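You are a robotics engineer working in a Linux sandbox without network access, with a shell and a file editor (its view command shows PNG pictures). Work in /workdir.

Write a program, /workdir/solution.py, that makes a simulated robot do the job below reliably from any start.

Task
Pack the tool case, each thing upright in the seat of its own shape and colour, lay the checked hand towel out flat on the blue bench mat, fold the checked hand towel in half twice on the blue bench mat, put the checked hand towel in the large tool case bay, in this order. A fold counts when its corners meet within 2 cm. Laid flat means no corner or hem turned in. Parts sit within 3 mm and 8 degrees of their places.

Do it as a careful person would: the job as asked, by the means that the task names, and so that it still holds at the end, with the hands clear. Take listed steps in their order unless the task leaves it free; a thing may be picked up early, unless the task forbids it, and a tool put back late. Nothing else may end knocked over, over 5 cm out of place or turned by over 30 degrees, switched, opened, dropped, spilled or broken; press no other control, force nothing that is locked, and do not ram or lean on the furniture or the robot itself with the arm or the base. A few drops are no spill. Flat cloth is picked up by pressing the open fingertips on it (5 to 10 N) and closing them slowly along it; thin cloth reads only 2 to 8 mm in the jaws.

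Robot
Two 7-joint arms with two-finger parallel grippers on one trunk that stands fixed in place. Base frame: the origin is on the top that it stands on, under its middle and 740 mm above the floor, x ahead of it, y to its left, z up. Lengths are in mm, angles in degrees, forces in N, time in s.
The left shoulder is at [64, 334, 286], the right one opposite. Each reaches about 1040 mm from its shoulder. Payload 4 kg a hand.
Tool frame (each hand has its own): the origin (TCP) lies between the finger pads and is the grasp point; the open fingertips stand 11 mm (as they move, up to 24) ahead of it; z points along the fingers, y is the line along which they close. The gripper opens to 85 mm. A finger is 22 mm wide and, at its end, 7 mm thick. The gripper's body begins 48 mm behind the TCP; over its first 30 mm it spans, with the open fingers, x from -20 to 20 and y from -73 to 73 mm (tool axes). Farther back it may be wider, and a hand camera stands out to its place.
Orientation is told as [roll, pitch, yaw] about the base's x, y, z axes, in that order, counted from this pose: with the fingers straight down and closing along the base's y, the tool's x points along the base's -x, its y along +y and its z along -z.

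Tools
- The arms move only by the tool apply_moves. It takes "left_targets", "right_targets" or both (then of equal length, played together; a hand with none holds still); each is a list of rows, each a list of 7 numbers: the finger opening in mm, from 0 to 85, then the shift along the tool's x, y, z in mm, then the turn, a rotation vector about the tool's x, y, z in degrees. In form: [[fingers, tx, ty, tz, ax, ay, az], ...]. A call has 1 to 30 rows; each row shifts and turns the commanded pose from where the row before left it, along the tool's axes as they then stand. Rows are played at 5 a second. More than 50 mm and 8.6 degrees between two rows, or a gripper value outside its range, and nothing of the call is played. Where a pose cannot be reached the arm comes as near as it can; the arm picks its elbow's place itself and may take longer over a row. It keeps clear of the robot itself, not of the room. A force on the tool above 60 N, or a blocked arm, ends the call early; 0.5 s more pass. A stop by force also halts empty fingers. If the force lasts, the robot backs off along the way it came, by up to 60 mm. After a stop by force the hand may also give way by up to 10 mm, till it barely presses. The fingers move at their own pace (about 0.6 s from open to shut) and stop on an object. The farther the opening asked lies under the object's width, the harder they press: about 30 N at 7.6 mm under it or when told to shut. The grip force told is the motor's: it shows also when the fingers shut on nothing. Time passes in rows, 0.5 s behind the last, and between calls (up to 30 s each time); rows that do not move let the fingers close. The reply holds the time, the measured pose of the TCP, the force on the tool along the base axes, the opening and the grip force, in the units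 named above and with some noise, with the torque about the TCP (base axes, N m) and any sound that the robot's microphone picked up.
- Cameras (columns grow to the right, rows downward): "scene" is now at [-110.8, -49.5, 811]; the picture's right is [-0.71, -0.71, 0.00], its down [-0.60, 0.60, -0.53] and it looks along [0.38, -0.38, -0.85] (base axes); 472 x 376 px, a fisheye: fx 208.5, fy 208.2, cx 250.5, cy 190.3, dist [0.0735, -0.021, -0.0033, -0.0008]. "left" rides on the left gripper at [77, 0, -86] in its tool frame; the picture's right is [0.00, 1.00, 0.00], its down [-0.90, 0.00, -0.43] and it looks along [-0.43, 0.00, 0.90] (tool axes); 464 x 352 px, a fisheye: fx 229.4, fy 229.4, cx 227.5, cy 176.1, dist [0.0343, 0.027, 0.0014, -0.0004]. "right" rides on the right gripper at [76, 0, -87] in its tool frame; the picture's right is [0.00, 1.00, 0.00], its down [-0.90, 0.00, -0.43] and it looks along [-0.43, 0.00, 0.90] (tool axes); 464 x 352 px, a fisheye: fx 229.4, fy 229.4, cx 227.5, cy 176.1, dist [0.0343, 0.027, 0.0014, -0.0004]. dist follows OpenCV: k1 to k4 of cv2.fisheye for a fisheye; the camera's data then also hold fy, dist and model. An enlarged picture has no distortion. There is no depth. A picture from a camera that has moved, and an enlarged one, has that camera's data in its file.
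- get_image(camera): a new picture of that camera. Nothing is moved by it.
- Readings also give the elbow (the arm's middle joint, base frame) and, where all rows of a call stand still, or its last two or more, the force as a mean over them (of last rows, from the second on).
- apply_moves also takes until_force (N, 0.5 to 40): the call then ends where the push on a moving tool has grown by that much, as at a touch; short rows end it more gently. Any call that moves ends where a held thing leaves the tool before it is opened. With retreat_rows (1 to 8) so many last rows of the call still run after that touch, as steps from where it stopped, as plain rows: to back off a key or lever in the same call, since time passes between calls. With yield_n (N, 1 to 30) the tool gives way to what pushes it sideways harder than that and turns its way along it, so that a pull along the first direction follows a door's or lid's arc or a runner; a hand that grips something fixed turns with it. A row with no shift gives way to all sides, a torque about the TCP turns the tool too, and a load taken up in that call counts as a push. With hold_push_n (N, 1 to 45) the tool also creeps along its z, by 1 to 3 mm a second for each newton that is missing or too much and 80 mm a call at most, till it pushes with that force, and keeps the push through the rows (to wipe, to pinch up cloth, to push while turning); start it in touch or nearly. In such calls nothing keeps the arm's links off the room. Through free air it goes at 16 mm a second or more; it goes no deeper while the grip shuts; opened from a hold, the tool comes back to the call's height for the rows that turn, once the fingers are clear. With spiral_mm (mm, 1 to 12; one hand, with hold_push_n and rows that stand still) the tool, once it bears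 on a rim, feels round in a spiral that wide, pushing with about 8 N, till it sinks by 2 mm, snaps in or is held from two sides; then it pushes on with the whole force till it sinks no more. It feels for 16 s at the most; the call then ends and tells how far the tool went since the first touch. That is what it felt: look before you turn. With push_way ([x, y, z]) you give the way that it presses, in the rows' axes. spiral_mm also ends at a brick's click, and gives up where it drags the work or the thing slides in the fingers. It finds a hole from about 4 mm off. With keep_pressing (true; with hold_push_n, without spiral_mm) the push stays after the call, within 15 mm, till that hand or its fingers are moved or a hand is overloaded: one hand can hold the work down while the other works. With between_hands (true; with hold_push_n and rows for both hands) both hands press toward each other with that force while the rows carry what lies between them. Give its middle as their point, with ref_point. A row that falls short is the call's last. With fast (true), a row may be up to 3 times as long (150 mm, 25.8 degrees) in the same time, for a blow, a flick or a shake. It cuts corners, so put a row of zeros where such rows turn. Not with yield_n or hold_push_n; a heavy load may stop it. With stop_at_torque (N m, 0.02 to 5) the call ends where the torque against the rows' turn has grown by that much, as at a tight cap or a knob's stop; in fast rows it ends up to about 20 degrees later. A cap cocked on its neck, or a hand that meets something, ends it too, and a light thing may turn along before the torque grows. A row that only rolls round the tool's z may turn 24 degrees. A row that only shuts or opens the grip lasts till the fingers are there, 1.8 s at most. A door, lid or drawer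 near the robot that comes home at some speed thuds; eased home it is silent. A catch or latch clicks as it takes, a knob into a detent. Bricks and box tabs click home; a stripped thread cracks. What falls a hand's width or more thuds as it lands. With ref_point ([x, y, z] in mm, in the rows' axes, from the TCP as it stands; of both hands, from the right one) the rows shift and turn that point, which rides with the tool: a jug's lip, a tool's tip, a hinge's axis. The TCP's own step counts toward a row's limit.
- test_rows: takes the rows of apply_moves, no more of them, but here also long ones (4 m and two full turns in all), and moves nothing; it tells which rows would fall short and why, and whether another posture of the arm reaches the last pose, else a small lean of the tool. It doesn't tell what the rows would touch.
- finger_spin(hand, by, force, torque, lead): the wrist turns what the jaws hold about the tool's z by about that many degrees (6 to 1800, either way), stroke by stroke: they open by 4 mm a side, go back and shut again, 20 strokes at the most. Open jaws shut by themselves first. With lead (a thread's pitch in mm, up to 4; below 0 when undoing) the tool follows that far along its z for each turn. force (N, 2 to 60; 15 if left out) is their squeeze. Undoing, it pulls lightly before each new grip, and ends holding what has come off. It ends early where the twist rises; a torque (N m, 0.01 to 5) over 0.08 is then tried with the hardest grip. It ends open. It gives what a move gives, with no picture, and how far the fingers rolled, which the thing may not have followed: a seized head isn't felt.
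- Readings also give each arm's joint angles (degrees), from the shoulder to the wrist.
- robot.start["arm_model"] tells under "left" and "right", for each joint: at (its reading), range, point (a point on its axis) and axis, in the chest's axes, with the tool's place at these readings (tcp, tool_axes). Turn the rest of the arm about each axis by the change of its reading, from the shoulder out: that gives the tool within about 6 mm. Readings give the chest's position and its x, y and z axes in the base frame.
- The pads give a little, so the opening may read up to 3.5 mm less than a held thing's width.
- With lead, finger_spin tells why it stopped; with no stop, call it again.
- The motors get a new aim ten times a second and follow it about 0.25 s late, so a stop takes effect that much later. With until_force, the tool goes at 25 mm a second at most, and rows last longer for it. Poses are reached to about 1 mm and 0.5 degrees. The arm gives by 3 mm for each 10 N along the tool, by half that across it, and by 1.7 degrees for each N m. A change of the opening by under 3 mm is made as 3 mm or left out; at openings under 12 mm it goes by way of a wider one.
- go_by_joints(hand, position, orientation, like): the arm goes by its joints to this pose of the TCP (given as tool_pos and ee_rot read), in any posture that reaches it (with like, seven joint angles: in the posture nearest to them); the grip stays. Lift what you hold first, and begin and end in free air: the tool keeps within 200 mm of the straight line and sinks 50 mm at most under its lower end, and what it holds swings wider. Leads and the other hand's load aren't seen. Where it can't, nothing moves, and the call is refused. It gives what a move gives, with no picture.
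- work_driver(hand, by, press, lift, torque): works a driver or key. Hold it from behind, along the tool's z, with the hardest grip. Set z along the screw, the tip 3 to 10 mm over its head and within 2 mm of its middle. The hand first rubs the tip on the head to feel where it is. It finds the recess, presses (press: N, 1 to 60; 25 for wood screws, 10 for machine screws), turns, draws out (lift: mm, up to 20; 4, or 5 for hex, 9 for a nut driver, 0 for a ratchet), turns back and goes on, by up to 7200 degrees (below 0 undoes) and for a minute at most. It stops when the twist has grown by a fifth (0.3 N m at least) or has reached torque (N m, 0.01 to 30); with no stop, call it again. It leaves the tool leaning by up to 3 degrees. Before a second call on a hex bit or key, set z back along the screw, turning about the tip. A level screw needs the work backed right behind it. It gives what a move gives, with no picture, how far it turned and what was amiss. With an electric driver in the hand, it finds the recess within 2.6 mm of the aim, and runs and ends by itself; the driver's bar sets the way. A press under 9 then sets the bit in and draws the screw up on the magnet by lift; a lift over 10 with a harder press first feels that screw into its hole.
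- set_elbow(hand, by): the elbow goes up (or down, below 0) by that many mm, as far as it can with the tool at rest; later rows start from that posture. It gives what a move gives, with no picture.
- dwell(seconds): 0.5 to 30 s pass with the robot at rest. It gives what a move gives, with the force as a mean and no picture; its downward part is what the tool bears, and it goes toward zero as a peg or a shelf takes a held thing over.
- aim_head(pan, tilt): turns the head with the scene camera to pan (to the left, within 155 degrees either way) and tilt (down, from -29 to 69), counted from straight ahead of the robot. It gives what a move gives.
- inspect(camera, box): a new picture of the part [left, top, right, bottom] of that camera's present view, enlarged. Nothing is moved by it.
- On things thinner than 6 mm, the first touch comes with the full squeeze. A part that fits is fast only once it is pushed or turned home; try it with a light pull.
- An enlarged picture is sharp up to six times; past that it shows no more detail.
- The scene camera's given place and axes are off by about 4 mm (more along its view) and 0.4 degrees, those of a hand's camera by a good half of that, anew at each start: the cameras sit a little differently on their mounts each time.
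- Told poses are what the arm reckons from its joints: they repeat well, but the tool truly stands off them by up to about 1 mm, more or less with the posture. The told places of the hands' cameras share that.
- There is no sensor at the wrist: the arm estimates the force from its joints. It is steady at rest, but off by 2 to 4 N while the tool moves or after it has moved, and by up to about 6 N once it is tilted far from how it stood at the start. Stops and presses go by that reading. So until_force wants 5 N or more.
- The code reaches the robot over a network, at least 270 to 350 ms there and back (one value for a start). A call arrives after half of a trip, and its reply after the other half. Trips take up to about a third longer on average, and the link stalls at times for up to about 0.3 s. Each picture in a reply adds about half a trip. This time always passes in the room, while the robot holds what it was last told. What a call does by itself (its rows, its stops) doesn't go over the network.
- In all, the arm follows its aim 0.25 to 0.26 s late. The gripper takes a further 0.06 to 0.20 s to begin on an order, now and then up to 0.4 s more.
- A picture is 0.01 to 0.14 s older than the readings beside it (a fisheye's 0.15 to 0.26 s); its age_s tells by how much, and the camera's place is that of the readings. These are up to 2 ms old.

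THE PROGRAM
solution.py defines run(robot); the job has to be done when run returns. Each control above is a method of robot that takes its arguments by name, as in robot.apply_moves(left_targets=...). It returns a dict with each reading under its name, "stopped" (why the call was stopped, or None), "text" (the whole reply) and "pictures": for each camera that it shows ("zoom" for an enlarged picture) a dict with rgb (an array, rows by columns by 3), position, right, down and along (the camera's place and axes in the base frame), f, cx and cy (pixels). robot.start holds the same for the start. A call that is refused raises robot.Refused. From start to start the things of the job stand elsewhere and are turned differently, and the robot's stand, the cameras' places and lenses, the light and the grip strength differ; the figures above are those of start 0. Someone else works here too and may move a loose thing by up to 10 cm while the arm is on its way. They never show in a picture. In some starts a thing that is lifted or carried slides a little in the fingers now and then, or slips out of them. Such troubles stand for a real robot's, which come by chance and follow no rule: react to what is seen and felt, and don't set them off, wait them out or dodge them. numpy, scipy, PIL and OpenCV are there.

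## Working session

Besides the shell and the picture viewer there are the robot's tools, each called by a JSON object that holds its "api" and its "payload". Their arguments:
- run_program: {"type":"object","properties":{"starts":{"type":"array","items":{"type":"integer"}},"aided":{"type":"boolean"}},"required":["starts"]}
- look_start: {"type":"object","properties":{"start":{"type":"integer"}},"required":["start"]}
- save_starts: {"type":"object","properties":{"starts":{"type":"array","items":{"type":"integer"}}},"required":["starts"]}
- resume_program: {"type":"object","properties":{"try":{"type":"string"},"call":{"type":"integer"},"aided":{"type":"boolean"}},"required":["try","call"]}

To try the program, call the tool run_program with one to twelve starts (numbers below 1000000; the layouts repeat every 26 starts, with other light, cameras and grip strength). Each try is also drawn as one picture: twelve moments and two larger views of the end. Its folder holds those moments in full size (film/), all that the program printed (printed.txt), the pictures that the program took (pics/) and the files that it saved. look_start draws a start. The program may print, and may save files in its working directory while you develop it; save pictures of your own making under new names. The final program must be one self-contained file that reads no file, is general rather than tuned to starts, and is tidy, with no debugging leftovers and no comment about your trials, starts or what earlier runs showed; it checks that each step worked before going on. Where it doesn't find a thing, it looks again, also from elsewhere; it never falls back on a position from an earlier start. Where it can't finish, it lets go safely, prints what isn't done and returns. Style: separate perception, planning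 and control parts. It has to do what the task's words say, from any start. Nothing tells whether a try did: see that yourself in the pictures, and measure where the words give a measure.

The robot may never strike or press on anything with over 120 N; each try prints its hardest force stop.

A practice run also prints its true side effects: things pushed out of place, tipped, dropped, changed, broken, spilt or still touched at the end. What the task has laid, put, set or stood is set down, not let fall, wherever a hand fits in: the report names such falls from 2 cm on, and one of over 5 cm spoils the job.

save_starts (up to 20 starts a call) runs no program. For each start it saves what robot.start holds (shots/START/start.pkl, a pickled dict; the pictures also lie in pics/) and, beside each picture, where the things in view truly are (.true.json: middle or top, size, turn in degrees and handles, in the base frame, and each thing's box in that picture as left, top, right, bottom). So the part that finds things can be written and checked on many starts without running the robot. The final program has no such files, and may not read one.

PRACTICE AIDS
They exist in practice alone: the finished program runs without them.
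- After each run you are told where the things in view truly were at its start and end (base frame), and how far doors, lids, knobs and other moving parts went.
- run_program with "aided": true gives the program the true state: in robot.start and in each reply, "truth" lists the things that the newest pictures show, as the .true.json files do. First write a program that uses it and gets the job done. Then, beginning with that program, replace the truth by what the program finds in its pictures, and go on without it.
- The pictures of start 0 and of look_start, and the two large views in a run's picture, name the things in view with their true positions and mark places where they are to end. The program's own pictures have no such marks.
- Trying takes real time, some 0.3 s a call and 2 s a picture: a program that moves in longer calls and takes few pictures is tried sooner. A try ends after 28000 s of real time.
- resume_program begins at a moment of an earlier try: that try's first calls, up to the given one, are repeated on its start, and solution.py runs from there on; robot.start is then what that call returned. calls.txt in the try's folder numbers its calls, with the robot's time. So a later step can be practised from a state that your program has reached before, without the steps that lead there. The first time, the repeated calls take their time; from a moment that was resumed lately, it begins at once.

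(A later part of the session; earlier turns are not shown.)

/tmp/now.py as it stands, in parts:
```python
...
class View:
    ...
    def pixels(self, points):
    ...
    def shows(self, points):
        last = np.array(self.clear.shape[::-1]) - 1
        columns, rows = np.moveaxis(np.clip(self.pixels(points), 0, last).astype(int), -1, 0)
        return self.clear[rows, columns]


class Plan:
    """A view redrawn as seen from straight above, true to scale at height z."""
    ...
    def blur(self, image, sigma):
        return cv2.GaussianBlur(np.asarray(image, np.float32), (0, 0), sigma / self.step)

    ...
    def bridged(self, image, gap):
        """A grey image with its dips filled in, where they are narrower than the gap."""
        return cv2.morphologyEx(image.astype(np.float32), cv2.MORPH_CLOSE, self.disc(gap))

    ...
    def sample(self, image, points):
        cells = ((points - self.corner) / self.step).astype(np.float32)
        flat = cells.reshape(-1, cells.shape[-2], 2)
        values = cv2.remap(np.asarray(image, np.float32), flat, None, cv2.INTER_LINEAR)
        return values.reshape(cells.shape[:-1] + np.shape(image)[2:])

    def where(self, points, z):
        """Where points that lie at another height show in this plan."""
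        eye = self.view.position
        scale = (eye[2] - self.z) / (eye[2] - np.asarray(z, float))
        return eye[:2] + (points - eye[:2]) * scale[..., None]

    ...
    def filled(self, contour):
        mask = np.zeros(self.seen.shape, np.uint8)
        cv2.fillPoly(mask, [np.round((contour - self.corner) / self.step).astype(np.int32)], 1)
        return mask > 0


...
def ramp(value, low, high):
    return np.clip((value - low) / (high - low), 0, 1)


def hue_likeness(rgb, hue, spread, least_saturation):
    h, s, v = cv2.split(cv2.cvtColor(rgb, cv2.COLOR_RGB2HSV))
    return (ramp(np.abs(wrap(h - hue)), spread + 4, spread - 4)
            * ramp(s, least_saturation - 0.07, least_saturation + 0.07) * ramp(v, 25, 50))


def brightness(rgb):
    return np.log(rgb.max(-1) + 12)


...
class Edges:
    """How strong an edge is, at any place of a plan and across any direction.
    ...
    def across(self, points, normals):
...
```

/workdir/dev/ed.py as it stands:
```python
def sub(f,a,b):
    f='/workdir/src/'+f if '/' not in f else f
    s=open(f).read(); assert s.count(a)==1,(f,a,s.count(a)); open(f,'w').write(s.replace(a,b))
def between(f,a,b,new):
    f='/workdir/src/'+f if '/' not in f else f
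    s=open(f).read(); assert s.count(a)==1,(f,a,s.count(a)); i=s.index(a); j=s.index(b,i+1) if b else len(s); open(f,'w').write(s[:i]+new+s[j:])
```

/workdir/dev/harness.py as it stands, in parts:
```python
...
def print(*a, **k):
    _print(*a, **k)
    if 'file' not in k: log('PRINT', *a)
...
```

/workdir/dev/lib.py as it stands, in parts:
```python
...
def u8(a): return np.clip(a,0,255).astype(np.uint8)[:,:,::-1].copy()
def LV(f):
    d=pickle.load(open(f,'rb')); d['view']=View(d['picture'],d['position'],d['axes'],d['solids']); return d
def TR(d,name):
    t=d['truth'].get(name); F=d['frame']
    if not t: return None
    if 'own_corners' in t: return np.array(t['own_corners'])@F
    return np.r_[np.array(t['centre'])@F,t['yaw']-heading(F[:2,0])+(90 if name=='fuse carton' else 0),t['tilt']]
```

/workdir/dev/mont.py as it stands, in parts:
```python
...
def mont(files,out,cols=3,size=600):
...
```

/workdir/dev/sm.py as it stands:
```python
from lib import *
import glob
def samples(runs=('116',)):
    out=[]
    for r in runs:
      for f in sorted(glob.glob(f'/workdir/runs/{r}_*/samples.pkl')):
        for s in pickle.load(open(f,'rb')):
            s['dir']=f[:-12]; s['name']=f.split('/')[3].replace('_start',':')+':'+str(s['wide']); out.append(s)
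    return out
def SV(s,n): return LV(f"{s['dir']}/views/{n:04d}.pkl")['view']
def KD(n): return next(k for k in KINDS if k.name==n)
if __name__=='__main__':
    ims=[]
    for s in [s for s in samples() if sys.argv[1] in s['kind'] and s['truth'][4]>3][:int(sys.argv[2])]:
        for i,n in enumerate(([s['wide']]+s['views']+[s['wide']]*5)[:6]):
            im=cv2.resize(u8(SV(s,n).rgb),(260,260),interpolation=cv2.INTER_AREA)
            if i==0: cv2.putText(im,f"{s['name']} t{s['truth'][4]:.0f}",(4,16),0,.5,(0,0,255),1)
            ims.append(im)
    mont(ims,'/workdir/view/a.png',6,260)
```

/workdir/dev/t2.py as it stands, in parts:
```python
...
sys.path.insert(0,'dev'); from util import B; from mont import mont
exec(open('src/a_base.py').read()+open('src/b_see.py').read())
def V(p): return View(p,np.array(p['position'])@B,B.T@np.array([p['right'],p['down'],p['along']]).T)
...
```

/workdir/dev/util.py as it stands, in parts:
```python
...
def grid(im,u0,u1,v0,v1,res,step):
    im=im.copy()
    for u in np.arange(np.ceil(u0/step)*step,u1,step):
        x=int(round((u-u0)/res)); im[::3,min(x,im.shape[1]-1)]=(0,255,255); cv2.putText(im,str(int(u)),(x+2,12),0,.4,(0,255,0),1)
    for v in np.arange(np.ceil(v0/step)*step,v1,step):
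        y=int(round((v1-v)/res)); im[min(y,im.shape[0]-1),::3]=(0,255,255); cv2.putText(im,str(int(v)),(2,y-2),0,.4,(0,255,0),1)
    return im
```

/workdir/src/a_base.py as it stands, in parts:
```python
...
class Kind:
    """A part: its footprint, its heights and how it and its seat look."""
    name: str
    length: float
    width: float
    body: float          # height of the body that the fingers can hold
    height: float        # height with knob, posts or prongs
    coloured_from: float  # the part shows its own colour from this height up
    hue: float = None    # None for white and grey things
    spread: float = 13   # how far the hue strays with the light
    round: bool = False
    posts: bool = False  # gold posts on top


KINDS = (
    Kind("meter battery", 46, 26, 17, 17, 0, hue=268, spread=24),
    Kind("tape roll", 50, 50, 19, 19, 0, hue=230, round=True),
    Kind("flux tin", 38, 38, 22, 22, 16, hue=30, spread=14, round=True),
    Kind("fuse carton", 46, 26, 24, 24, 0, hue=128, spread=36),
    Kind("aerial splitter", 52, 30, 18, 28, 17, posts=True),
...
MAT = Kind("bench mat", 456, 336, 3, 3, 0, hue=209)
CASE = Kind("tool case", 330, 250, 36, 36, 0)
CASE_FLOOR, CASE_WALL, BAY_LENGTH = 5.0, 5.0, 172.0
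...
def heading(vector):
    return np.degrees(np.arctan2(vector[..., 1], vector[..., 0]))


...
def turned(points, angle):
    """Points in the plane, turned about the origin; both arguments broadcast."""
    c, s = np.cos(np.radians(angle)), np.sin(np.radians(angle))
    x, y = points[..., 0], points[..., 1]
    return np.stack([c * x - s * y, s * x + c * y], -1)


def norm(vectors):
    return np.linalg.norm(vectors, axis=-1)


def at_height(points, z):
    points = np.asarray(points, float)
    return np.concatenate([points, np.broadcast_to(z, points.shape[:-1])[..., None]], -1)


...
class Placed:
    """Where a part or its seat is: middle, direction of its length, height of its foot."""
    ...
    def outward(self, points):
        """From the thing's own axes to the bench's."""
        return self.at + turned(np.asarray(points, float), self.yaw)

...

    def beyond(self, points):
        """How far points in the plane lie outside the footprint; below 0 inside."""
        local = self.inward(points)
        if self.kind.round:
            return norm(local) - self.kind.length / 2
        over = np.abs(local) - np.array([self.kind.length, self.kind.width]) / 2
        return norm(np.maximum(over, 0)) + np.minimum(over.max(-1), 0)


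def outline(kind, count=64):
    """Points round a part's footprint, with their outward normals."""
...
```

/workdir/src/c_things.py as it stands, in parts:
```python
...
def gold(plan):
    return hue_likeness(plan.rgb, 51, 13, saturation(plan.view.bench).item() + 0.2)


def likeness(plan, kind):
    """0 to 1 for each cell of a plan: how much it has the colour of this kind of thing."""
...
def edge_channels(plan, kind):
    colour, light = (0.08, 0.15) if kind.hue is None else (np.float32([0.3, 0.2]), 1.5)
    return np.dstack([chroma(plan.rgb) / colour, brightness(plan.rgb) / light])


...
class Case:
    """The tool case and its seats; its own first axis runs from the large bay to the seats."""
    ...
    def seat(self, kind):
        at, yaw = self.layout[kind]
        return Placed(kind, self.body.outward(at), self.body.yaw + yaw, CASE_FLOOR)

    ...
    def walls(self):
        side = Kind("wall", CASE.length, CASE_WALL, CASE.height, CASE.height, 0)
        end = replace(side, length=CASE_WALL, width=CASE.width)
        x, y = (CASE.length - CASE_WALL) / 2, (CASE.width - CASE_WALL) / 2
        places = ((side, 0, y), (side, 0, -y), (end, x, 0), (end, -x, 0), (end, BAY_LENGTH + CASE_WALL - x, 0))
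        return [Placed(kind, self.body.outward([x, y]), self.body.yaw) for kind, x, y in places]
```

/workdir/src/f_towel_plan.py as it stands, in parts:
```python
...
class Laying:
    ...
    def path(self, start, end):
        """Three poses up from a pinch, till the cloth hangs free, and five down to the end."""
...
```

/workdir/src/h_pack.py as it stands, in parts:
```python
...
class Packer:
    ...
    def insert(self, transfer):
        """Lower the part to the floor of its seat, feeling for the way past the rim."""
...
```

View /workdir/view/a.png

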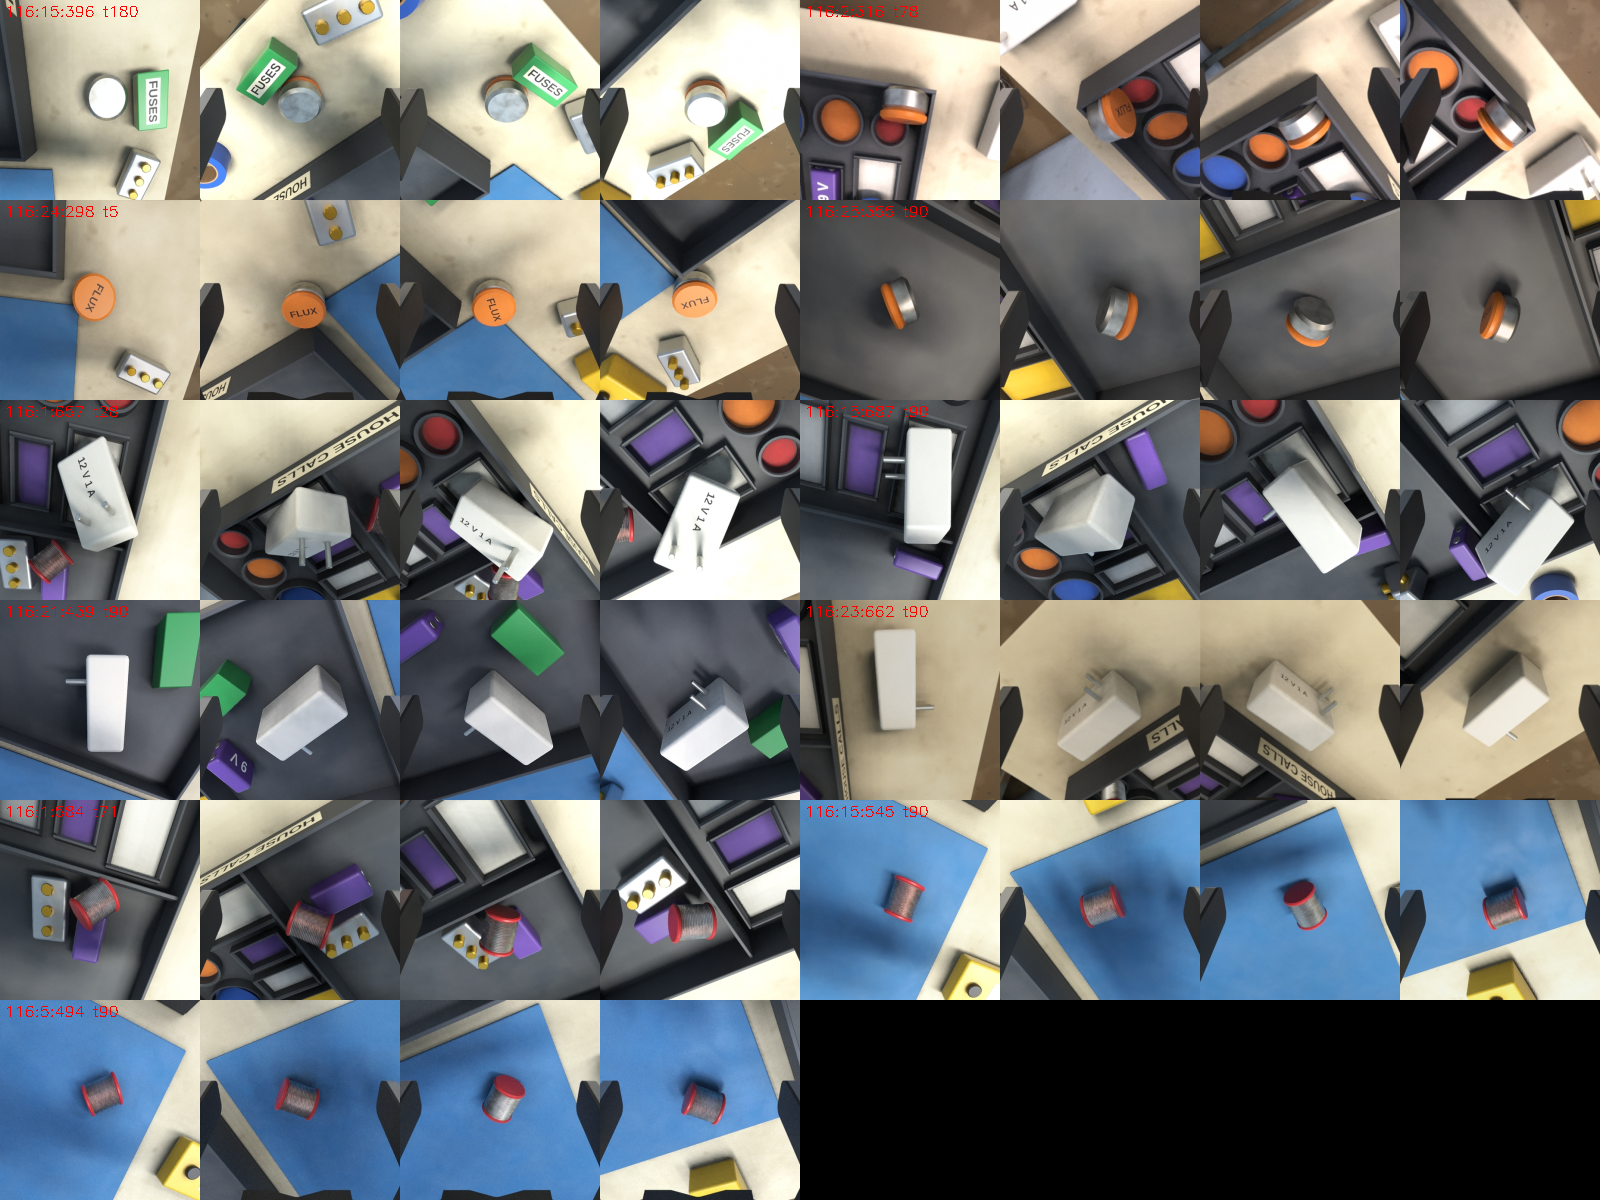

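```bash
cd /workdir; cat > src/c_tumbled.py <<'E'


# =============================================================================
# Perception: a part that has fallen, and may lie any way up
# =============================================================================

PAINT, PRINT, METAL = range(3)


@dataclass(eq=False)
class Tumbled:
    """A part's body by its middle and its own axes (length, width, up), as columns."""
    kind: Kind
    middle: np.ndarray
    axes: np.ndarray
    score: float = 0.0

    def points(self):
        return self.middle + skin(self.kind)[0] @ self.axes.T

    def tilt(self):
        up = self.axes[2, 2]
        return np.degrees(np.arccos(np.clip(abs(up) if self.kind.either_way else up, -1, 1)))

    def placed(self):
        return Placed(self.kind, self.middle[:2], heading(self.axes[:2, 0]), self.middle[2] - self.kind.body / 2)


@lru_cache(maxsize=None)
def skin(kind):
    """Patches of a part's surface: their places, normals as long as their areas, and looks."""
    half, cell = kind.body / 2, np.sqrt(kind.length * kind.body) / 6.5
    footprint, patches = Placed(kind, np.zeros(2)), []
    girth = np.pi * kind.length if kind.round else 2 * (kind.length + kind.width)
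    ring, ways = outline(kind, int(girth / cell))
    bands = np.unique([0, *kind.bare, kind.body])
    for low, high in zip(bands, bands[1:]):
        count = int(np.ceil((high - low) / cell))
        for z in low + (np.arange(count) + 0.5) * (high - low) / count:
            patches.append((at_height(ring, z - half), at_height(ways, 0) * girth / len(ring) * (high - low) / count,
                            np.full(len(ring), METAL if kind.bare[0] < z < kind.bare[1] else PAINT)))
    xs, ys = ((np.arange(n) + 0.5) / n * size - size / 2 for size in (kind.length, kind.width) for n in [round(size / cell)])
    face = np.stack(np.meshgrid(xs, ys), -1).reshape(-1, 2)
    face = face[(footprint.beyond(face) < 0) & (norm(face) >= kind.bore / 2)]
    up = np.tile([0, 0, (xs[1] - xs[0]) * (ys[1] - ys[0])], (len(face), 1))
    printed = (footprint.beyond(face) < -5) & (not kind.either_way and not kind.posts)
    patches.append((at_height(face, half), up, np.where(printed, PRINT, PAINT)))
    patches.append((at_height(face, -half), -up, np.full(len(face), METAL if kind.bare[0] == 0 < kind.bare[1] else PAINT)))
    for x, y in kind.pins:
        for z in half + (kind.height - kind.body) * np.array([0.35, 0.8]):
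            around = np.vstack([np.eye(3), -np.eye(3)[:2]])
            patches.append((np.tile([x, y, z], (5, 1)), 60 * around, np.full(5, PRINT)))
    return tuple(np.concatenate(column) for column in zip(*patches))


@lru_cache(maxsize=None)
def creases(kind):
    """Points on a body's edges: their places, their directions, and the normals of the two faces that meet there."""
    ring, ways = outline(kind, 24)
    half, up = kind.body / 2, np.tile([0.0, 0.0, 1.0], (len(ring), 1))
    lines = [(at_height(ring, side * half), at_height(turned(ways, 90), 0), at_height(ways, 0), side * up) for side in (-1, 1)]
    if not kind.round:
        corners = np.array([(x, y, z) for x in (-1, 1) for y in (-1, 1) for z in (-0.6, 0, 0.6)])
        lines.append((corners * [kind.length / 2, kind.width / 2, half], up[:12], corners * [1, 0, 0], corners * [0, 1, 0]))
    return tuple(np.concatenate(column) for column in zip(*lines))


def cover(plan, things):
    """For each cell of a plan, the height at which the camera's ray first meets one of these things."""
    heights = np.zeros(plan.seen.shape, np.float32)
    for z in np.arange(2.0, 52.0, 2.0):
        for thing in things:
            if z <= thing.foot + thing.kind.body:
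                heights[plan.filled(plan.where(thing.corners(), np.array(z)))] = z
    return heights


def paint_shown(plan, kind, look_alikes):
    """How much each cell has a part's paint, and where that tells nothing since other things have it, too."""
    paint = likeness(plan, kind)
    return paint, plan.blur(cover(plan, look_alikes) > 0, 1.0) > 0.05


class Evidence:
    """What one view says for and against a part's attitudes."""

    def __init__(self, view, kind, spot, things, look_alikes):
        self.kind, self.plan = kind, Plan(view, spot, kind.length + 130, 24.0, 1.0)
        plan = self.plan
        paint, doubtful = paint_shown(plan, kind, look_alikes)
        if kind.posts:
            marks = gold(plan)
            looks = [paint * (1 - marks) - 0.3, 3 * marks - 1, -marks]
        elif kind.hue is None:
            light = brightness(plan.rgb)
            marks = ramp(np.abs(light - cv2.medianBlur(np.uint8(40 * light), 9) / 40), 0.06, 0.2)
            looks = [2 * paint - 1, np.maximum(2 * paint - 1, 0) + 3 * marks - 0.3, -paint]
        else:
            marks = plan.bridged(paint, 0.65 * kind.width) - paint
            looks = [2 * paint - 1, 2 * paint - 1 + 3 * marks, 0.1 - paint]
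        looks = np.dstack(looks)
        looks = np.where(doubtful[..., None], np.minimum(looks, 0.1), looks) * plan.seen[..., None]
        hidden_below = cover(plan, things) - 3
        self.maps = [np.dstack([plan.blur(looks, sigma), hidden_below]) for sigma in (3.0, 0.8)]
        self.edges = [Edges(plan, edge_channels(plan, kind), sigma) for sigma in (2.5, 1.2)]

    def score(self, middles, axes, fine):
        plan = self.plan
        eye = np.einsum("ni,nij->nj", plan.view.position - middles, axes)
        eye /= norm(eye)[:, None]

        def shown(points):
            points = middles[:, None] + points @ axes.transpose(0, 2, 1)
            return plan.where(points[..., :2], np.minimum(points[..., 2], 100)), points[..., 2]

        points, normals, looks = skin(self.kind)
        cells, z = shown(points)
        values = plan.sample(self.maps[fine], cells)
        weights = np.maximum(eye @ normals.T, 0) * (z > values[..., 3])
        weights[:, points[:, 2] > self.kind.body / 2] *= eye[:, 2:] > -0.45
        region = np.sum(weights * values[:, np.arange(len(looks)), looks], 1) / (norm(normals)[looks != METAL].sum() / 4)
        points, along, first, second = creases(self.kind)
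        cells, z = shown(points)
        ways = shown(points + along)[0] - cells
        faces = np.maximum(eye @ first.T, eye @ second.T) > 0
        faces &= z > plan.sample(self.maps[fine][..., 3], cells)
        edges = self.edges[fine].across(cells, turned(ways, 90) / (norm(ways)[..., None] + 1e-6))
        return region + 2.5 * np.mean((edges - 0.15) * faces, 1)


def fit_tumbled(views, kind, spot, ground, things, look_alikes):
    """The attitude that best explains several views of a part: many guesses are improved side by side."""
    evidence = [Evidence(view, kind, spot, things, look_alikes) for view in views]
    chance, corners = np.random.default_rng(0), creases(kind)[0]
    quarter_turns = Rotation.create_group("O").as_matrix()

    def lowest(axes):
        return (axes[:, 2] @ corners.T).min(1)

    def rate(middles, axes, fine):
        middles[:, 2] = np.maximum(middles[:, 2], ground - lowest(axes))
        return np.mean([view.score(middles, axes, fine) for view in evidence], 0)

    def turns(count, spread):
        return Rotation.from_rotvec(chance.normal(0, 1, (count, 3)) * spread, degrees=True).as_matrix()

    count = 2400
    axes = turns(count, np.outer(chance.random(count) < 0.5, [25, 25, 0])) @ turns(count, [0, 0, 90]) \
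        @ quarter_turns[np.arange(count) % 24]
    middles = at_height(spot + chance.normal(0, 9, (count, 2)), ground - lowest(axes) + chance.exponential(9, count))
    scores = rate(middles, axes, False)
    for kept, shift, fine in ((120, 6, False), (80, 4, False), (60, 3, False), (40, 3, False), (30, 2, True), (20, 2, True),
                              (12, 1.5, True), (8, 1, True), (6, 1, True), (4, 0.6, True), (4, 0.4, True)):
        best = np.argsort(-scores)[:kept]
        brood = max(16, 600 // kept)
        spread = np.tile(np.r_[0, chance.uniform(0.3, 1.3, brood - 1)], kept)[:, None] * shift
        middles = np.repeat(middles[best], brood, 0) + chance.normal(0, 1, (kept * brood, 3)) * spread
        axes = turns(kept * brood, 3 * spread) @ np.repeat(axes[best], brood, 0)
        axes[brood - 1::brood] = axes[::brood] @ quarter_turns[chance.integers(24, size=kept)]
        scores = rate(middles, axes, fine)
        winners = scores.reshape(kept, brood).argmax(1) + brood * np.arange(kept)
        middles, axes, scores = middles[winners], axes[winners], scores[winners]
    best = np.argmax(scores)
    return Tumbled(kind, middles[best], axes[best], float(scores[best]))
E
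python3 - <<'E'
import sys; sys.path.insert(0,'dev')
from ed import *
sub('src/a_base.py','''    posts: bool = False  # gold posts on top
''','''    posts: bool = False  # gold posts on top
    pins: tuple = ()     # where posts or prongs stand
    bare: tuple = (0, 0)  # between these heights it shows bare metal
    bore: float = 0.0
    either_way: bool = False  # top and bottom look alike
''')
between('src/a_base.py','    Kind("tape roll"','\n)\n','''    Kind("tape roll", 50, 50, 19, 19, 0, hue=230, round=True, bore=34, either_way=True),
    Kind("flux tin", 38, 38, 22, 22, 16, hue=30, spread=14, round=True, bare=(0, 16)),
    Kind("fuse carton", 46, 26, 24, 24, 0, hue=128, spread=36),
    Kind("aerial splitter", 52, 30, 18, 28, 17, posts=True, pins=((-15, 0), (0, 0), (15, 0))),
    Kind("solder reel", 28, 28, 30, 30, 28, hue=359, spread=16, round=True, bare=(2.5, 27.5), either_way=True),
    Kind("signal finder", 82, 52, 28, 34, 0, hue=53, spread=15),
    Kind("power adaptor", 68, 40, 30, 46, 29, pins=((18, -9.5), (18, 9.5))),''')
sub('src/a_base.py','''    def beyond(self, points):
        """How far points in the plane''','''    def corners(self):
        if self.kind.round:
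            return self.outward(outline(self.kind, 16)[0])
        return self.outward(np.array([(1, 1), (-1, 1), (-1, -1), (1, -1)]) * [self.kind.length / 2, self.kind.width / 2])

    def beyond(self, points):
        """How far points in the plane''')
E
sed -n 20,55p src/a_base.py
cat > dev/tf.py <<'E'
# tf.py filter [draw]: fit on samples
from sm import *
from multiprocessing import Pool
def scene(s):
    k=KD(s['kind']); body=Placed(CASE,*s['case']); mat=Placed(MAT,*s['mat'])
    seats={KD(n):Placed(KD(n),at,yaw,CASE_FLOOR) for n,(at,yaw) in s['seats'].items()}
    case=Case(body,seats); parts=[seats[KD(n)] for n in s['packed']]
    T=LV(f"{s['dir']}/views/{s['wide']:04d}.pkl")
    for n,(at,yaw,foot) in s['loose'].items():
        t=TR(T,n)
        if t is None or t[4]<3: parts.append(Placed(KD(n),at,yaw,foot))
        else: parts.append(Placed(replace(KD(n),round=True,body=t[2]+5),at,yaw,foot))
    alike=[replace(p,kind=replace(p.kind,body=0)) for kk,p in seats.items() if kk.hue==k.hue and kk.name not in s['packed']]+[p for p in parts if p.kind.hue is None and k.hue is None]
    foot=lambda p: CASE_FLOOR if body.beyond(p)<0 else MAT.height if mat.beyond(p)<0 else 0.
    return k,case,mat,parts,alike,foot
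def drawfit(v,f,txt=''):
    im=u8(v.rgb); p,al,a,b=creases(f.kind); P=f.middle+p@f.axes.T; eye=(v.position-f.middle)@f.axes
    for q,vis,top in zip(v.pixels(P),np.maximum(a@eye,b@eye)>0,p[:,2]>f.kind.body/2-.1):
        if vis: cv2.circle(im,tuple(q.astype(int)),3,(0,0,255) if top else (0,255,255),-1)
    c=v.pixels(f.middle).astype(int); r=int(v.picture['f']*62/norm(v.position-f.middle)); im=cv2.copyMakeBorder(im,400,400,400,400,0)[max(0,c[1]+400-r):c[1]+400+r,max(0,c[0]+400-r):c[0]+400+r]
    im=cv2.resize(im,(200,200),interpolation=cv2.INTER_AREA); cv2.putText(im,txt,(2,12),0,.42,(0,0,255),1); return im
def one(i):
    s=S[i]; k,case,mat,parts,alike,foot=scene(s); t=s['truth']; spot=t[:2]+np.random.default_rng(i).normal(0,6,2); V=[SV(s,n) for n in s['views']]; t0=time.time()
    f=fit_tumbled(V,k,spot,min(foot(spot+d) for d in ([0,0],[15,0],[-15,0],[0,15],[0,-15])),parts+case.walls(),alike)
    e=f.middle+f.axes[:,2]*(k.height-k.body)/2-t[:3]; tt=min(t[4],180-t[4]) if k.either_way else t[4]
    bad=norm(e)>5 or abs(f.tilt()-tt)>12
    return i,bad,f"{i} {s['name']} {k.name} tilt {tt:.0f} got {f.tilt():.0f} err {e.round(1)} s{f.score:.2f} {time.time()-t0:.1f}s",f,norm(e),abs(f.tilt()-tt)
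if __name__=='__main__':
    S=samples(os.environ.get('R','116').split(',')) if (os:=__import__('os')) else 0
    idx=[i for i,s in enumerate(S) if s['views'] and any(w in s['kind'] for w in sys.argv[1].split(','))]
    with Pool(2) as p: R=p.map(one,idx,1)
    ims=[]
    for i,bad,txt,f,_,_ in R:
        if bad:
            print(txt); ims+=[drawfit(SV(S[i],n),f,f"{i} t{S[i]['truth'][4]:.0f} s{f.score:.2f}" if j==0 else '') for j,n in enumerate((S[i]['views']*4)[:4])]
    for k in KINDS:
        r=[x for x in R if x[3].kind is k]
        if r: print(k.name,sum(not x[1] for x in r),'/',len(r),'med err %.1f tilt %.1f'%(np.median([x[4] for x in r]),np.median([x[5] for x in r])),'good scores',np.sort([x[3].score for x in r if not x[1]])[[0,1,-1]] if sum(not x[1] for x in r)>1 else '')
    print(R[0][2])
    if ims: mont(ims[:64],'/workdir/view/a.png',8,200)
E
cd dev; time python3 tf.py battery,tin
```

```text
# The things of the job, and plain geometry
# =============================================================================

@dataclass(frozen=True)
class Kind:
    """A part: its footprint, its heights and how it and its seat look."""
    name: str
    length: float
    width: float
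    body: float          # height of the body that the fingers can hold
    height: float        # height with knob, posts or prongs
    coloured_from: float  # the part shows its own colour from this height up
    hue: float = None    # None for white and grey things
    spread: float = 13   # how far the hue strays with the light
    round: bool = False
    posts: bool = False  # gold posts on top
    pins: tuple = ()     # where posts or prongs stand
    bare: tuple = (0, 0)  # between these heights it shows bare metal
    bore: float = 0.0
    either_way: bool = False  # top and bottom look alike


KINDS = (
    Kind("meter battery", 46, 26, 17, 17, 0, hue=268, spread=24),
    Kind("tape roll", 50, 50, 19, 19, 0, hue=230, round=True, bore=34, either_way=True),
    Kind("flux tin", 38, 38, 22, 22, 16, hue=30, spread=14, round=True, bare=(0, 16)),
    Kind("fuse carton", 46, 26, 24, 24, 0, hue=128, spread=36),
    Kind("aerial splitter", 52, 30, 18, 28, 17, posts=True, pins=((-15, 0), (0, 0), (15, 0))),
    Kind("solder reel", 28, 28, 30, 30, 28, hue=359, spread=16, round=True, bare=(2.5, 27.5), either_way=True),
    Kind("signal finder", 82, 52, 28, 34, 0, hue=53, spread=15),
    Kind("power adaptor", 68, 40, 30, 46, 29, pins=((18, -9.5), (18, 9.5))),
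)

MAT = Kind("bench mat", 456, 336, 3, 3, 0, hue=209)
CASE = Kind("tool case", 330, 250, 36, 36, 0)
CASE_FLOOR, CASE_WALL, BAY_LENGTH = 5.0, 5.0, 172.0
19 116:14:181 meter battery tilt 162 got 18 err [ 0.1 -0.3  0.2] s0.94 4.1s
54 116:22:256 meter battery tilt 180 got 3 err [-0.   0.2  0.4] s1.64 4.2s
62 116:23:316 meter battery tilt 180 got 1 err [ 0.1 -0.4 -0.3] s1.45 4.5s
91 116:4:342 flux tin tilt 90 got 102 err [-0.2  4.1  1.9] s0.50 4.1s
0 116:1:298 meter battery tilt 180 got 179 err [-0.6  0.  -0.2] s1.47 4.5s
real	0m54.243s
user	1m42.528s
sys	0m3.526s
```

```bash
cd /workdir; sed -i 's/2 \* paint - 1 + 3 \* marks, 0.1 - paint/2 * paint - 1.3 + 3 * marks, 0.1 - paint/' src/c_tumbled.py; sed -i 's/x\[3\].kind is k/x[3].kind==k/' dev/tf.py; cd dev; time python3 tf.py r,t
```

```text
49 116:21:370 aerial splitter tilt 90 got 165 err [ 2.7 -5.7 -4.4] s0.23 3.1s
91 116:4:342 flux tin tilt 90 got 109 err [0.2 5.1 3.6] s0.45 3.5s
meter battery 13 / 13 med err 0.7 tilt 1.3 good scores [0.94 1.09 1.64]
tape roll 13 / 13 med err 1.0 tilt 0.9 good scores [1.28 1.28 1.83]
flux tin 12 / 13 med err 1.2 tilt 1.7 good scores [0.41 0.43 2.3 ]
fuse carton 12 / 12 med err 1.5 tilt 1.2 good scores [1.17 1.61 2.07]
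aerial splitter 14 / 15 med err 1.5 tilt 3.2 good scores [1.06 1.14 1.73]
solder reel 14 / 14 med err 0.9 tilt 1.4 good scores [0.95 0.97 2.15]
signal finder 16 / 16 med err 0.7 tilt 0.7 good scores [1.18 1.68 2.05]
power adaptor 12 / 12 med err 1.4 tilt 2.1 good scores [1.08 1.22 1.83]
0 116:1:298 meter battery tilt 180 got 179 err [-0.7  0.  -0.2] s1.47 3.1s
real	3m24.789s
user	6m33.181s
sys	0m10.951s
```

View /workdir/view/a.png

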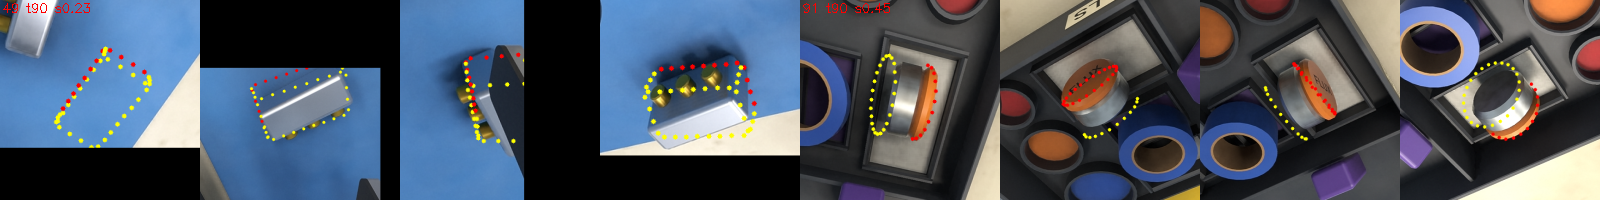

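```bash
cd /workdir; python3 - <<'E'
import sys; sys.path.insert(0,'dev')
from ed import *
between('src/c_tumbled.py','def paint_shown','class Evidence','''def paint_on(plan, kind):
    """A part's colour, also on faces that are turned from the light."""
    paint = likeness(plan, kind)
    return paint if kind.hue is None else np.maximum(paint, hue_likeness(plan.blur(plan.rgb, 0.7), kind.hue, kind.spread, 0.62))


def traces(view, kind, middle, size, others):
    """Spots at which a part may lie, by its colours where no other known thing is; each with its weight."""
    plan = Plan(view, middle, size, 24.0, 2.0)
    signs = paint_on(plan, kind)
    if kind.posts:
        signs = 0.4 * signs + 2.5 * gold(plan)
    elif kind.bare[1]:
        signs = 2 * signs + 0.4 * likeness(plan, replace(kind, hue=None))
    free = plan.seen & (plan.blur(cover(plan, others) > 0, 2.0) < 0.1)
    weights, found = plan.blur(signs * free, 0.3 * kind.width), []
    while weights.max() > 0.15 and len(found) < 3:
        spot = plan.grid[np.unravel_index(np.argmax(weights), weights.shape)]
        found.append((float(weights.max()), spot))
        weights[norm(plan.grid - spot) < 0.5 * kind.length + 20] = 0
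    return found


''')
sub('src/c_tumbled.py','''        paint, doubtful = paint_shown(plan, kind, look_alikes)
''','''        paint, doubtful = paint_on(plan, kind), plan.blur(cover(plan, look_alikes) > 0, 1.0) > 0.05
''')
E
cat > dev/tt.py <<'E'
from tf import *
S=samples(); ims=[]; D=[]
for i,s in enumerate(S):
    k,case,mat,parts,alike,foot=scene(s); t=s['truth']; v=SV(s,s['wide'])
    seats=[replace(case.seat(q),kind=replace(q,body=0)) for q in case.layout if q.name not in s['packed']]
    F=traces(v,k,s['where'],400,parts+seats)
    d=[norm(p-t[:2]) for w,p in F]; r=next((j for j,x in enumerate(d) if x<22),-1); D.append(norm(s['where']-t[:2]))
    if r!=0:
        print(i,s['name'],k.name,'tilt',t[4],'rank',r,[(round(w,2),round(x)) for (w,p),x in zip(F,d)],'from drop',round(D[-1]))
        im=u8(v.rgb); cv2.circle(im,tuple(v.pixels(t[:3]).astype(int)),6,(0,255,0),2)
        for j,(w,p) in enumerate(F): cv2.putText(im,str(j),tuple(v.pixels(at_height(p,24)).astype(int)+[-7,7]),0,.8,(0,0,255),2)
        cv2.putText(im,f'{i} {k.name}',(4,24),0,.8,(0,0,255),2); ims.append(im)
print(np.percentile(D,[50,80,90,95,100])); mont(ims[:24],'/workdir/view/a.png',6,280)
E
cd dev; python3 tt.py
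```

```text
6 116:1:584 solder reel tilt 71.0 rank -1 [(0.38, 124), (0.36, 190), (0.34, 321)] from drop 117
8 116:1:657 power adaptor tilt 28.0 rank -1 [(0.91, 101), (0.83, 133), (0.76, 35)] from drop 8
9 116:10:214 meter battery tilt 0.0 rank -1 [] from drop 46
14 116:10:421 aerial splitter tilt 24.0 rank -1 [(0.4, 73), (0.39, 253), (0.37, 95)] from drop 91
16 116:10:496 solder reel tilt 90.0 rank -1 [(1.34, 226), (1.3, 190), (1.03, 192)] from drop 9
17 116:10:537 signal finder tilt 0.0 rank -1 [] from drop 433
20 116:14:222 tape roll tilt 0.0 rank -1 [] from drop 250
22 116:14:298 flux tin tilt 155.0 rank -1 [(0.28, 180), (0.19, 160)] from drop 51
24 116:14:361 power adaptor tilt 0.0 rank -1 [(0.97, 192), (0.96, 151), (0.93, 136)] from drop 63
25 116:14:412 solder reel tilt 0.0 rank -1 [(0.36, 362), (0.32, 293), (0.24, 468)] from drop 486
27 116:15:356 tape roll tilt 180.0 rank 1 [(0.39, 25), (0.2, 22)] from drop 192
28 116:15:396 flux tin tilt 180.0 rank -1 [(0.4, 77), (0.4, 195), (0.4, 188)] from drop 150
35 116:15:687 power adaptor tilt 90.0 rank -1 [(0.98, 160), (0.97, 115), (0.91, 169)] from drop 16
36 116:2:226 meter battery tilt 0.0 rank -1 [] from drop 50
42 116:2:506 signal finder tilt 22.0 rank -1 [(0.69, 28), (0.34, 34), (0.2, 51)] from drop 51
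43 116:2:543 power adaptor tilt 90.0 rank -1 [(1.0, 148), (1.0, 99), (1.0, 57)] from drop 121
46 116:21:256 flux tin tilt 163.0 rank -1 [(0.38, 277), (0.37, 303), (0.33, 334)] from drop 97
47 116:21:292 fuse carton tilt 180.0 rank -1 [(0.72, 24)] from drop 160
49 116:21:370 aerial splitter tilt 90.0 rank -1 [(0.46, 74), (0.22, 152)] from drop 26
52 116:21:475 signal finder tilt 0.0 rank -1 [(0.64, 23), (0.35, 39)] from drop 29
53 116:21:513 signal finder tilt 0.0 rank -1 [(0.65, 23), (0.41, 39)] from drop 45
55 116:22:294 tape roll tilt 0.0 rank -1 [(0.19, 25)] from drop 67
57 116:22:385 fuse carton tilt 0.0 rank -1 [(0.34, 27)] from drop 165
81 116:25:317 tape roll tilt 0.0 rank -1 [(0.16, 26)] from drop 90
84 116:25:432 solder reel tilt 90.0 rank -1 [(1.66, 194), (1.52, 165), (1.42, 152)] from drop 78
91 116:4:342 flux tin tilt 90.0 rank -1 [(0.33, 282), (0.22, 241), (0.21, 233)] from drop 69
97 116:4:598 signal finder tilt 25.0 rank -1 [(0.78, 22), (0.21, 42)] from drop 36
101 116:5:345 flux tin tilt 180.0 rank -1 [(0.37, 241), (0.34, 221), (0.34, 267)] from drop 43
103 116:5:416 aerial splitter tilt 28.0 rank -1 [(0.53, 210), (0.4, 137), (0.4, 128)] from drop 78
106 116:5:535 signal finder tilt 0.0 rank -1 [] from drop 450
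108 116:5:636 power adaptor tilt 0.0 rank 2 [(1.0, 58), (0.98, 73), (0.97, 8)] from drop 91
[ 72.45 110.85 150.54 163.15 485.82]
```

View /workdir/view/a.png

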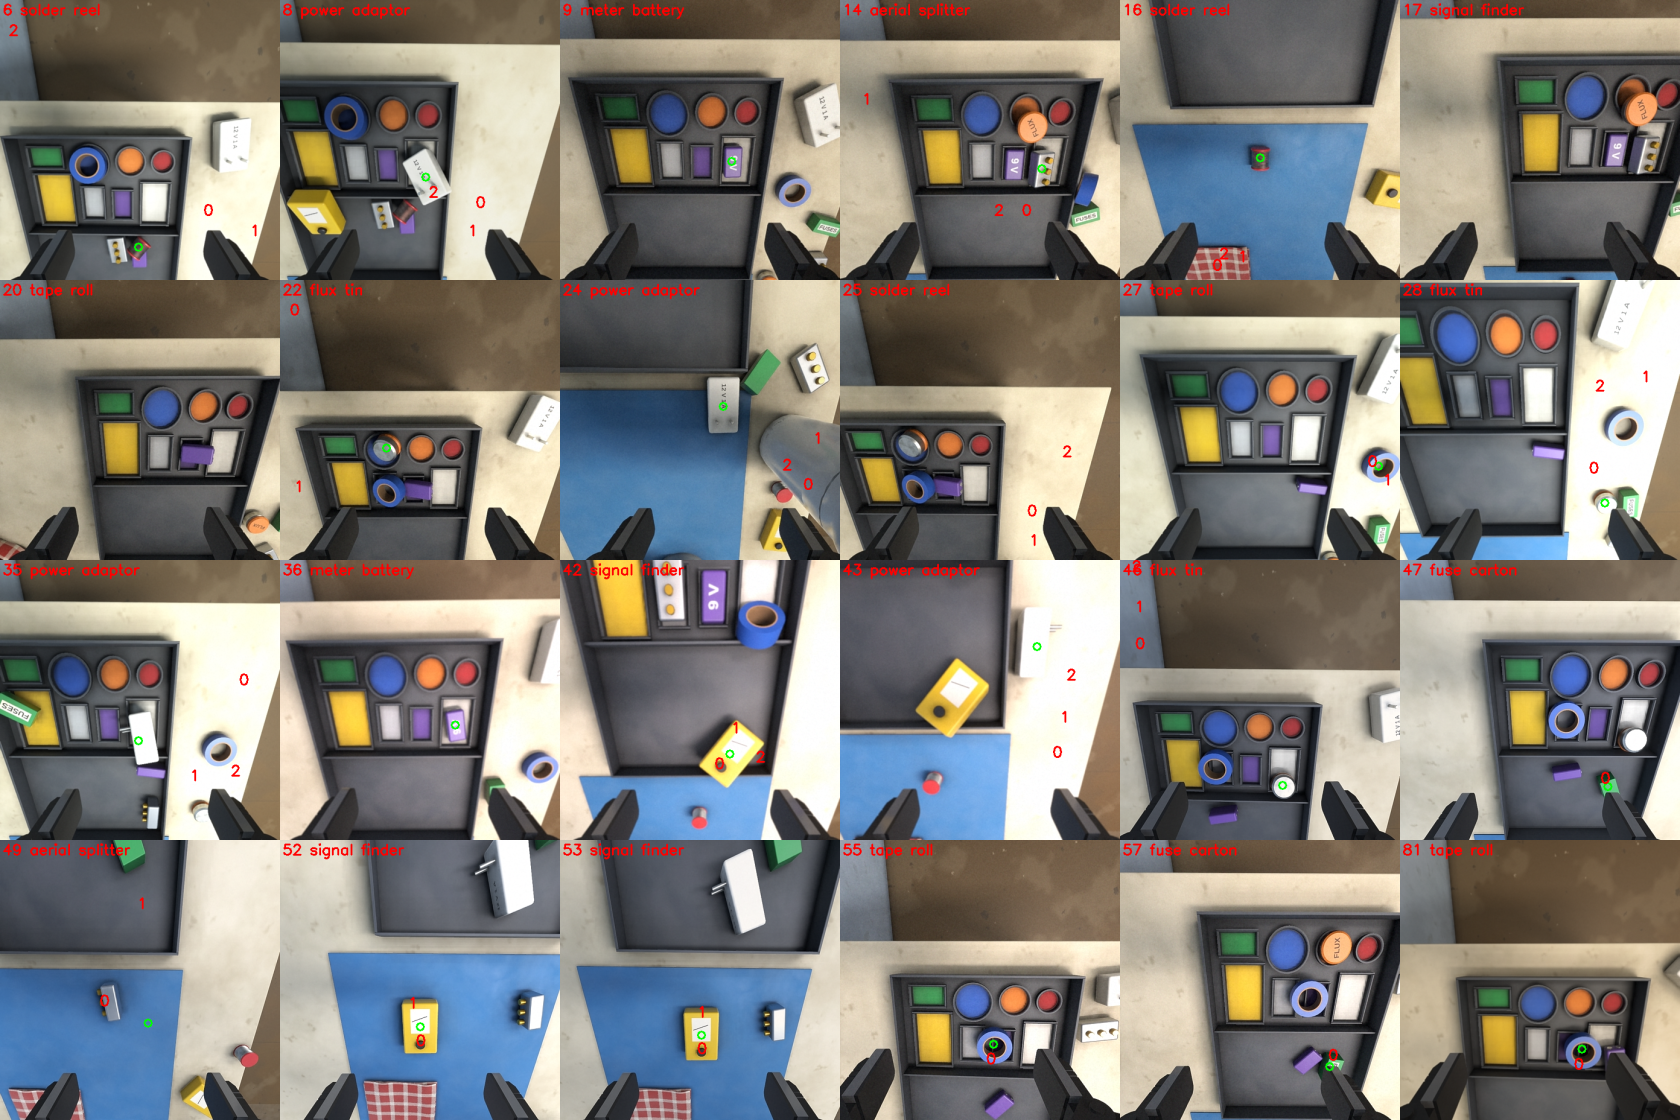

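```bash
cd /workdir; python3 - <<'E'
import sys; sys.path.insert(0,'dev')
from ed import *
between('src/c_tumbled.py','def traces','class Evidence','''def traces(view, kind, middle, size, known):
    """Spots at which a part may lie: its colours show there, with edges that run two ways, and no known thing."""
    plan = Plan(view, middle, size, 24.0, 2.0)
    signs, pale = paint_on(plan, kind), likeness(plan, replace(kind, hue=None))
    if kind.posts:
        signs = 0.4 * signs + 2.5 * gold(plan)
    elif kind.bare[1]:
        signs = 2 * signs + 0.4 * pale
    elif kind.hue is not None:
        signs = plan.bridged(signs, 0.75 * kind.width)
    free = plan.seen & (plan.blur(cover(plan, known) > 0, 2.0) < 0.1)
    ways = np.dstack(Edges(plan, edge_channels(plan, kind), 2.0).ways()) * free[..., None]
    ways *= ramp(norm(ways), 0.15, 0.4)[..., None]
    sigma = 0.4 * kind.width
    cornered = plan.blur(norm(ways), sigma) - norm(plan.blur(ways, sigma))
    weights, found = plan.blur(signs * free, sigma) * ramp(cornered, 0.0, 0.08), []
    while weights.max() > 0.06 and len(found) < 4:
        spot = plan.grid[np.unravel_index(np.argmax(weights), weights.shape)]
        found.append(spot)
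        weights[norm(plan.grid - spot) < 0.5 * kind.length + 20] = 0
    return found


''')
E
cat > dev/tt.py <<'E'
from tf import *
S=samples()
def one(i):
    s=S[i]; k,case,mat,parts,alike,foot=scene(s); t=s['truth']; v=SV(s,s['wide'])
    if not v.shows(t[:3]+np.array([[0,0,0],[15,0,0],[-15,0,0],[0,15,0],[0,-15,0]])).all() or i==49: return None
    tw=[Placed(replace(MAT,length=260,width=200),np.array([335.,120]))]
    F=traces(v,k,s['where'],400,parts+alike+tw)
    R=[fit_tumbled([v],k,p,foot(p),parts+case.walls(),alike) for p in F]
    return i,[(round(f.score,2),round(norm(f.middle[:2]-t[:2]))) for f in R],[f.middle for f in R]
if __name__=='__main__':
  with Pool(2) as p: R=[r for r in p.map(one,[i for i,s in enumerate(S) if any(w in s['kind'] for w in sys.argv[1].split(','))],1) if r]
  ims=[]
  for i,r,M in R:
    s=S[i]; t=s['truth']
    if not r or max(r)[1]>18:
        print(i,s['name'],s['kind'],'tilt',t[4],r); v=SV(s,s['wide'])
        im=u8(v.rgb); cv2.circle(im,tuple(v.pixels(t[:3]).astype(int)),6,(0,255,0),2)
        for j,p in enumerate(M): cv2.putText(im,str(j),tuple(v.pixels(p).astype(int)+[-7,7]),0,.8,(0,0,255),2)
        cv2.putText(im,f'{i} {s["kind"]}',(4,24),0,.8,(0,0,255),2); ims.append(im)
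  for k in KINDS:
    r=[x for i,q,_ in R if S[i]['kind']==k.name for x in q]; print(k.name,'true',sorted(a for a,d in r if d<=18)[:5],'false',sorted(a for a,d in r if d>18)[::-1][:8])
  print(len(R)); mont(ims[:24],'/workdir/view/a.png',6,280)
E
cd dev; time python3 tt.py r,t
```

```text
5 116:1:542 aerial splitter tilt 0.0 [(1.42, 128), (1.46, 140), (1.45, 108), (1.47, 157)]
6 116:1:584 solder reel tilt 71.0 [(0.65, 33), (0.49, 134), (0.25, 75), (0.48, 111)]
14 116:10:421 aerial splitter tilt 24.0 [(1.46, 157), (1.44, 146), (0.88, 241), (1.11, 50)]
30 116:15:469 aerial splitter tilt 90.0 [(1.36, 204), (1.7, 246), (1.64, 4), (1.37, 20)]
35 116:15:687 power adaptor tilt 90.0 [(1.0, 117), (0.96, 36), (1.29, 172), (1.17, 164)]
40 116:2:389 aerial splitter tilt 0.0 [(1.47, 178), (1.48, 147), (1.49, 186), (1.37, 3)]
70 116:23:706 aerial splitter tilt 90.0 [(1.44, 272), (1.33, 241), (1.15, 2), (1.47, 250)]
82 116:25:355 flux tin tilt 90.0 [(0.39, 146), (0.83, 193), (0.81, 2), (0.48, 140)]
84 116:25:432 solder reel tilt 90.0 [(1.02, 183), (1.02, 159), (0.94, 160), (1.06, 136)]
103 116:5:416 aerial splitter tilt 28.0 [(1.07, 245), (1.01, 114), (1.27, 159), (1.12, 265)]
meter battery true [1.04, 1.21, 1.23, 1.43, 1.43] false []
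tape roll true [0.74, 0.81, 0.81, 0.93, 0.94] false []
flux tin true [0.68, 0.75, 0.81, 0.92, 0.96] false [0.98, 0.83, 0.77, 0.75, 0.67, 0.66, 0.64, 0.6]
fuse carton true [1.3, 1.45, 1.47, 1.49, 1.54] false []
aerial splitter true [1.15, 1.37, 1.57, 1.64, 1.69] false [1.7, 1.49, 1.48, 1.47, 1.47, 1.47, 1.46, 1.46]
solder reel true [0.66, 0.84, 0.84, 0.84, 0.84] false [1.06, 1.02, 1.02, 0.94, 0.65, 0.65, 0.59, 0.59]
signal finder true [0.27, 0.53, 0.82, 0.87, 1.05] false [1.32, 1.28, 1.25, 1.08, 1.08, 1.02, 1.0, 0.94]
power adaptor true [1.19, 1.22, 1.31, 1.37, 1.46] false [1.5, 1.45, 1.44, 1.44, 1.38, 1.36, 1.31, 1.29]
100
real	1m53.008s
user	3m34.928s
sys	0m8.178s
```

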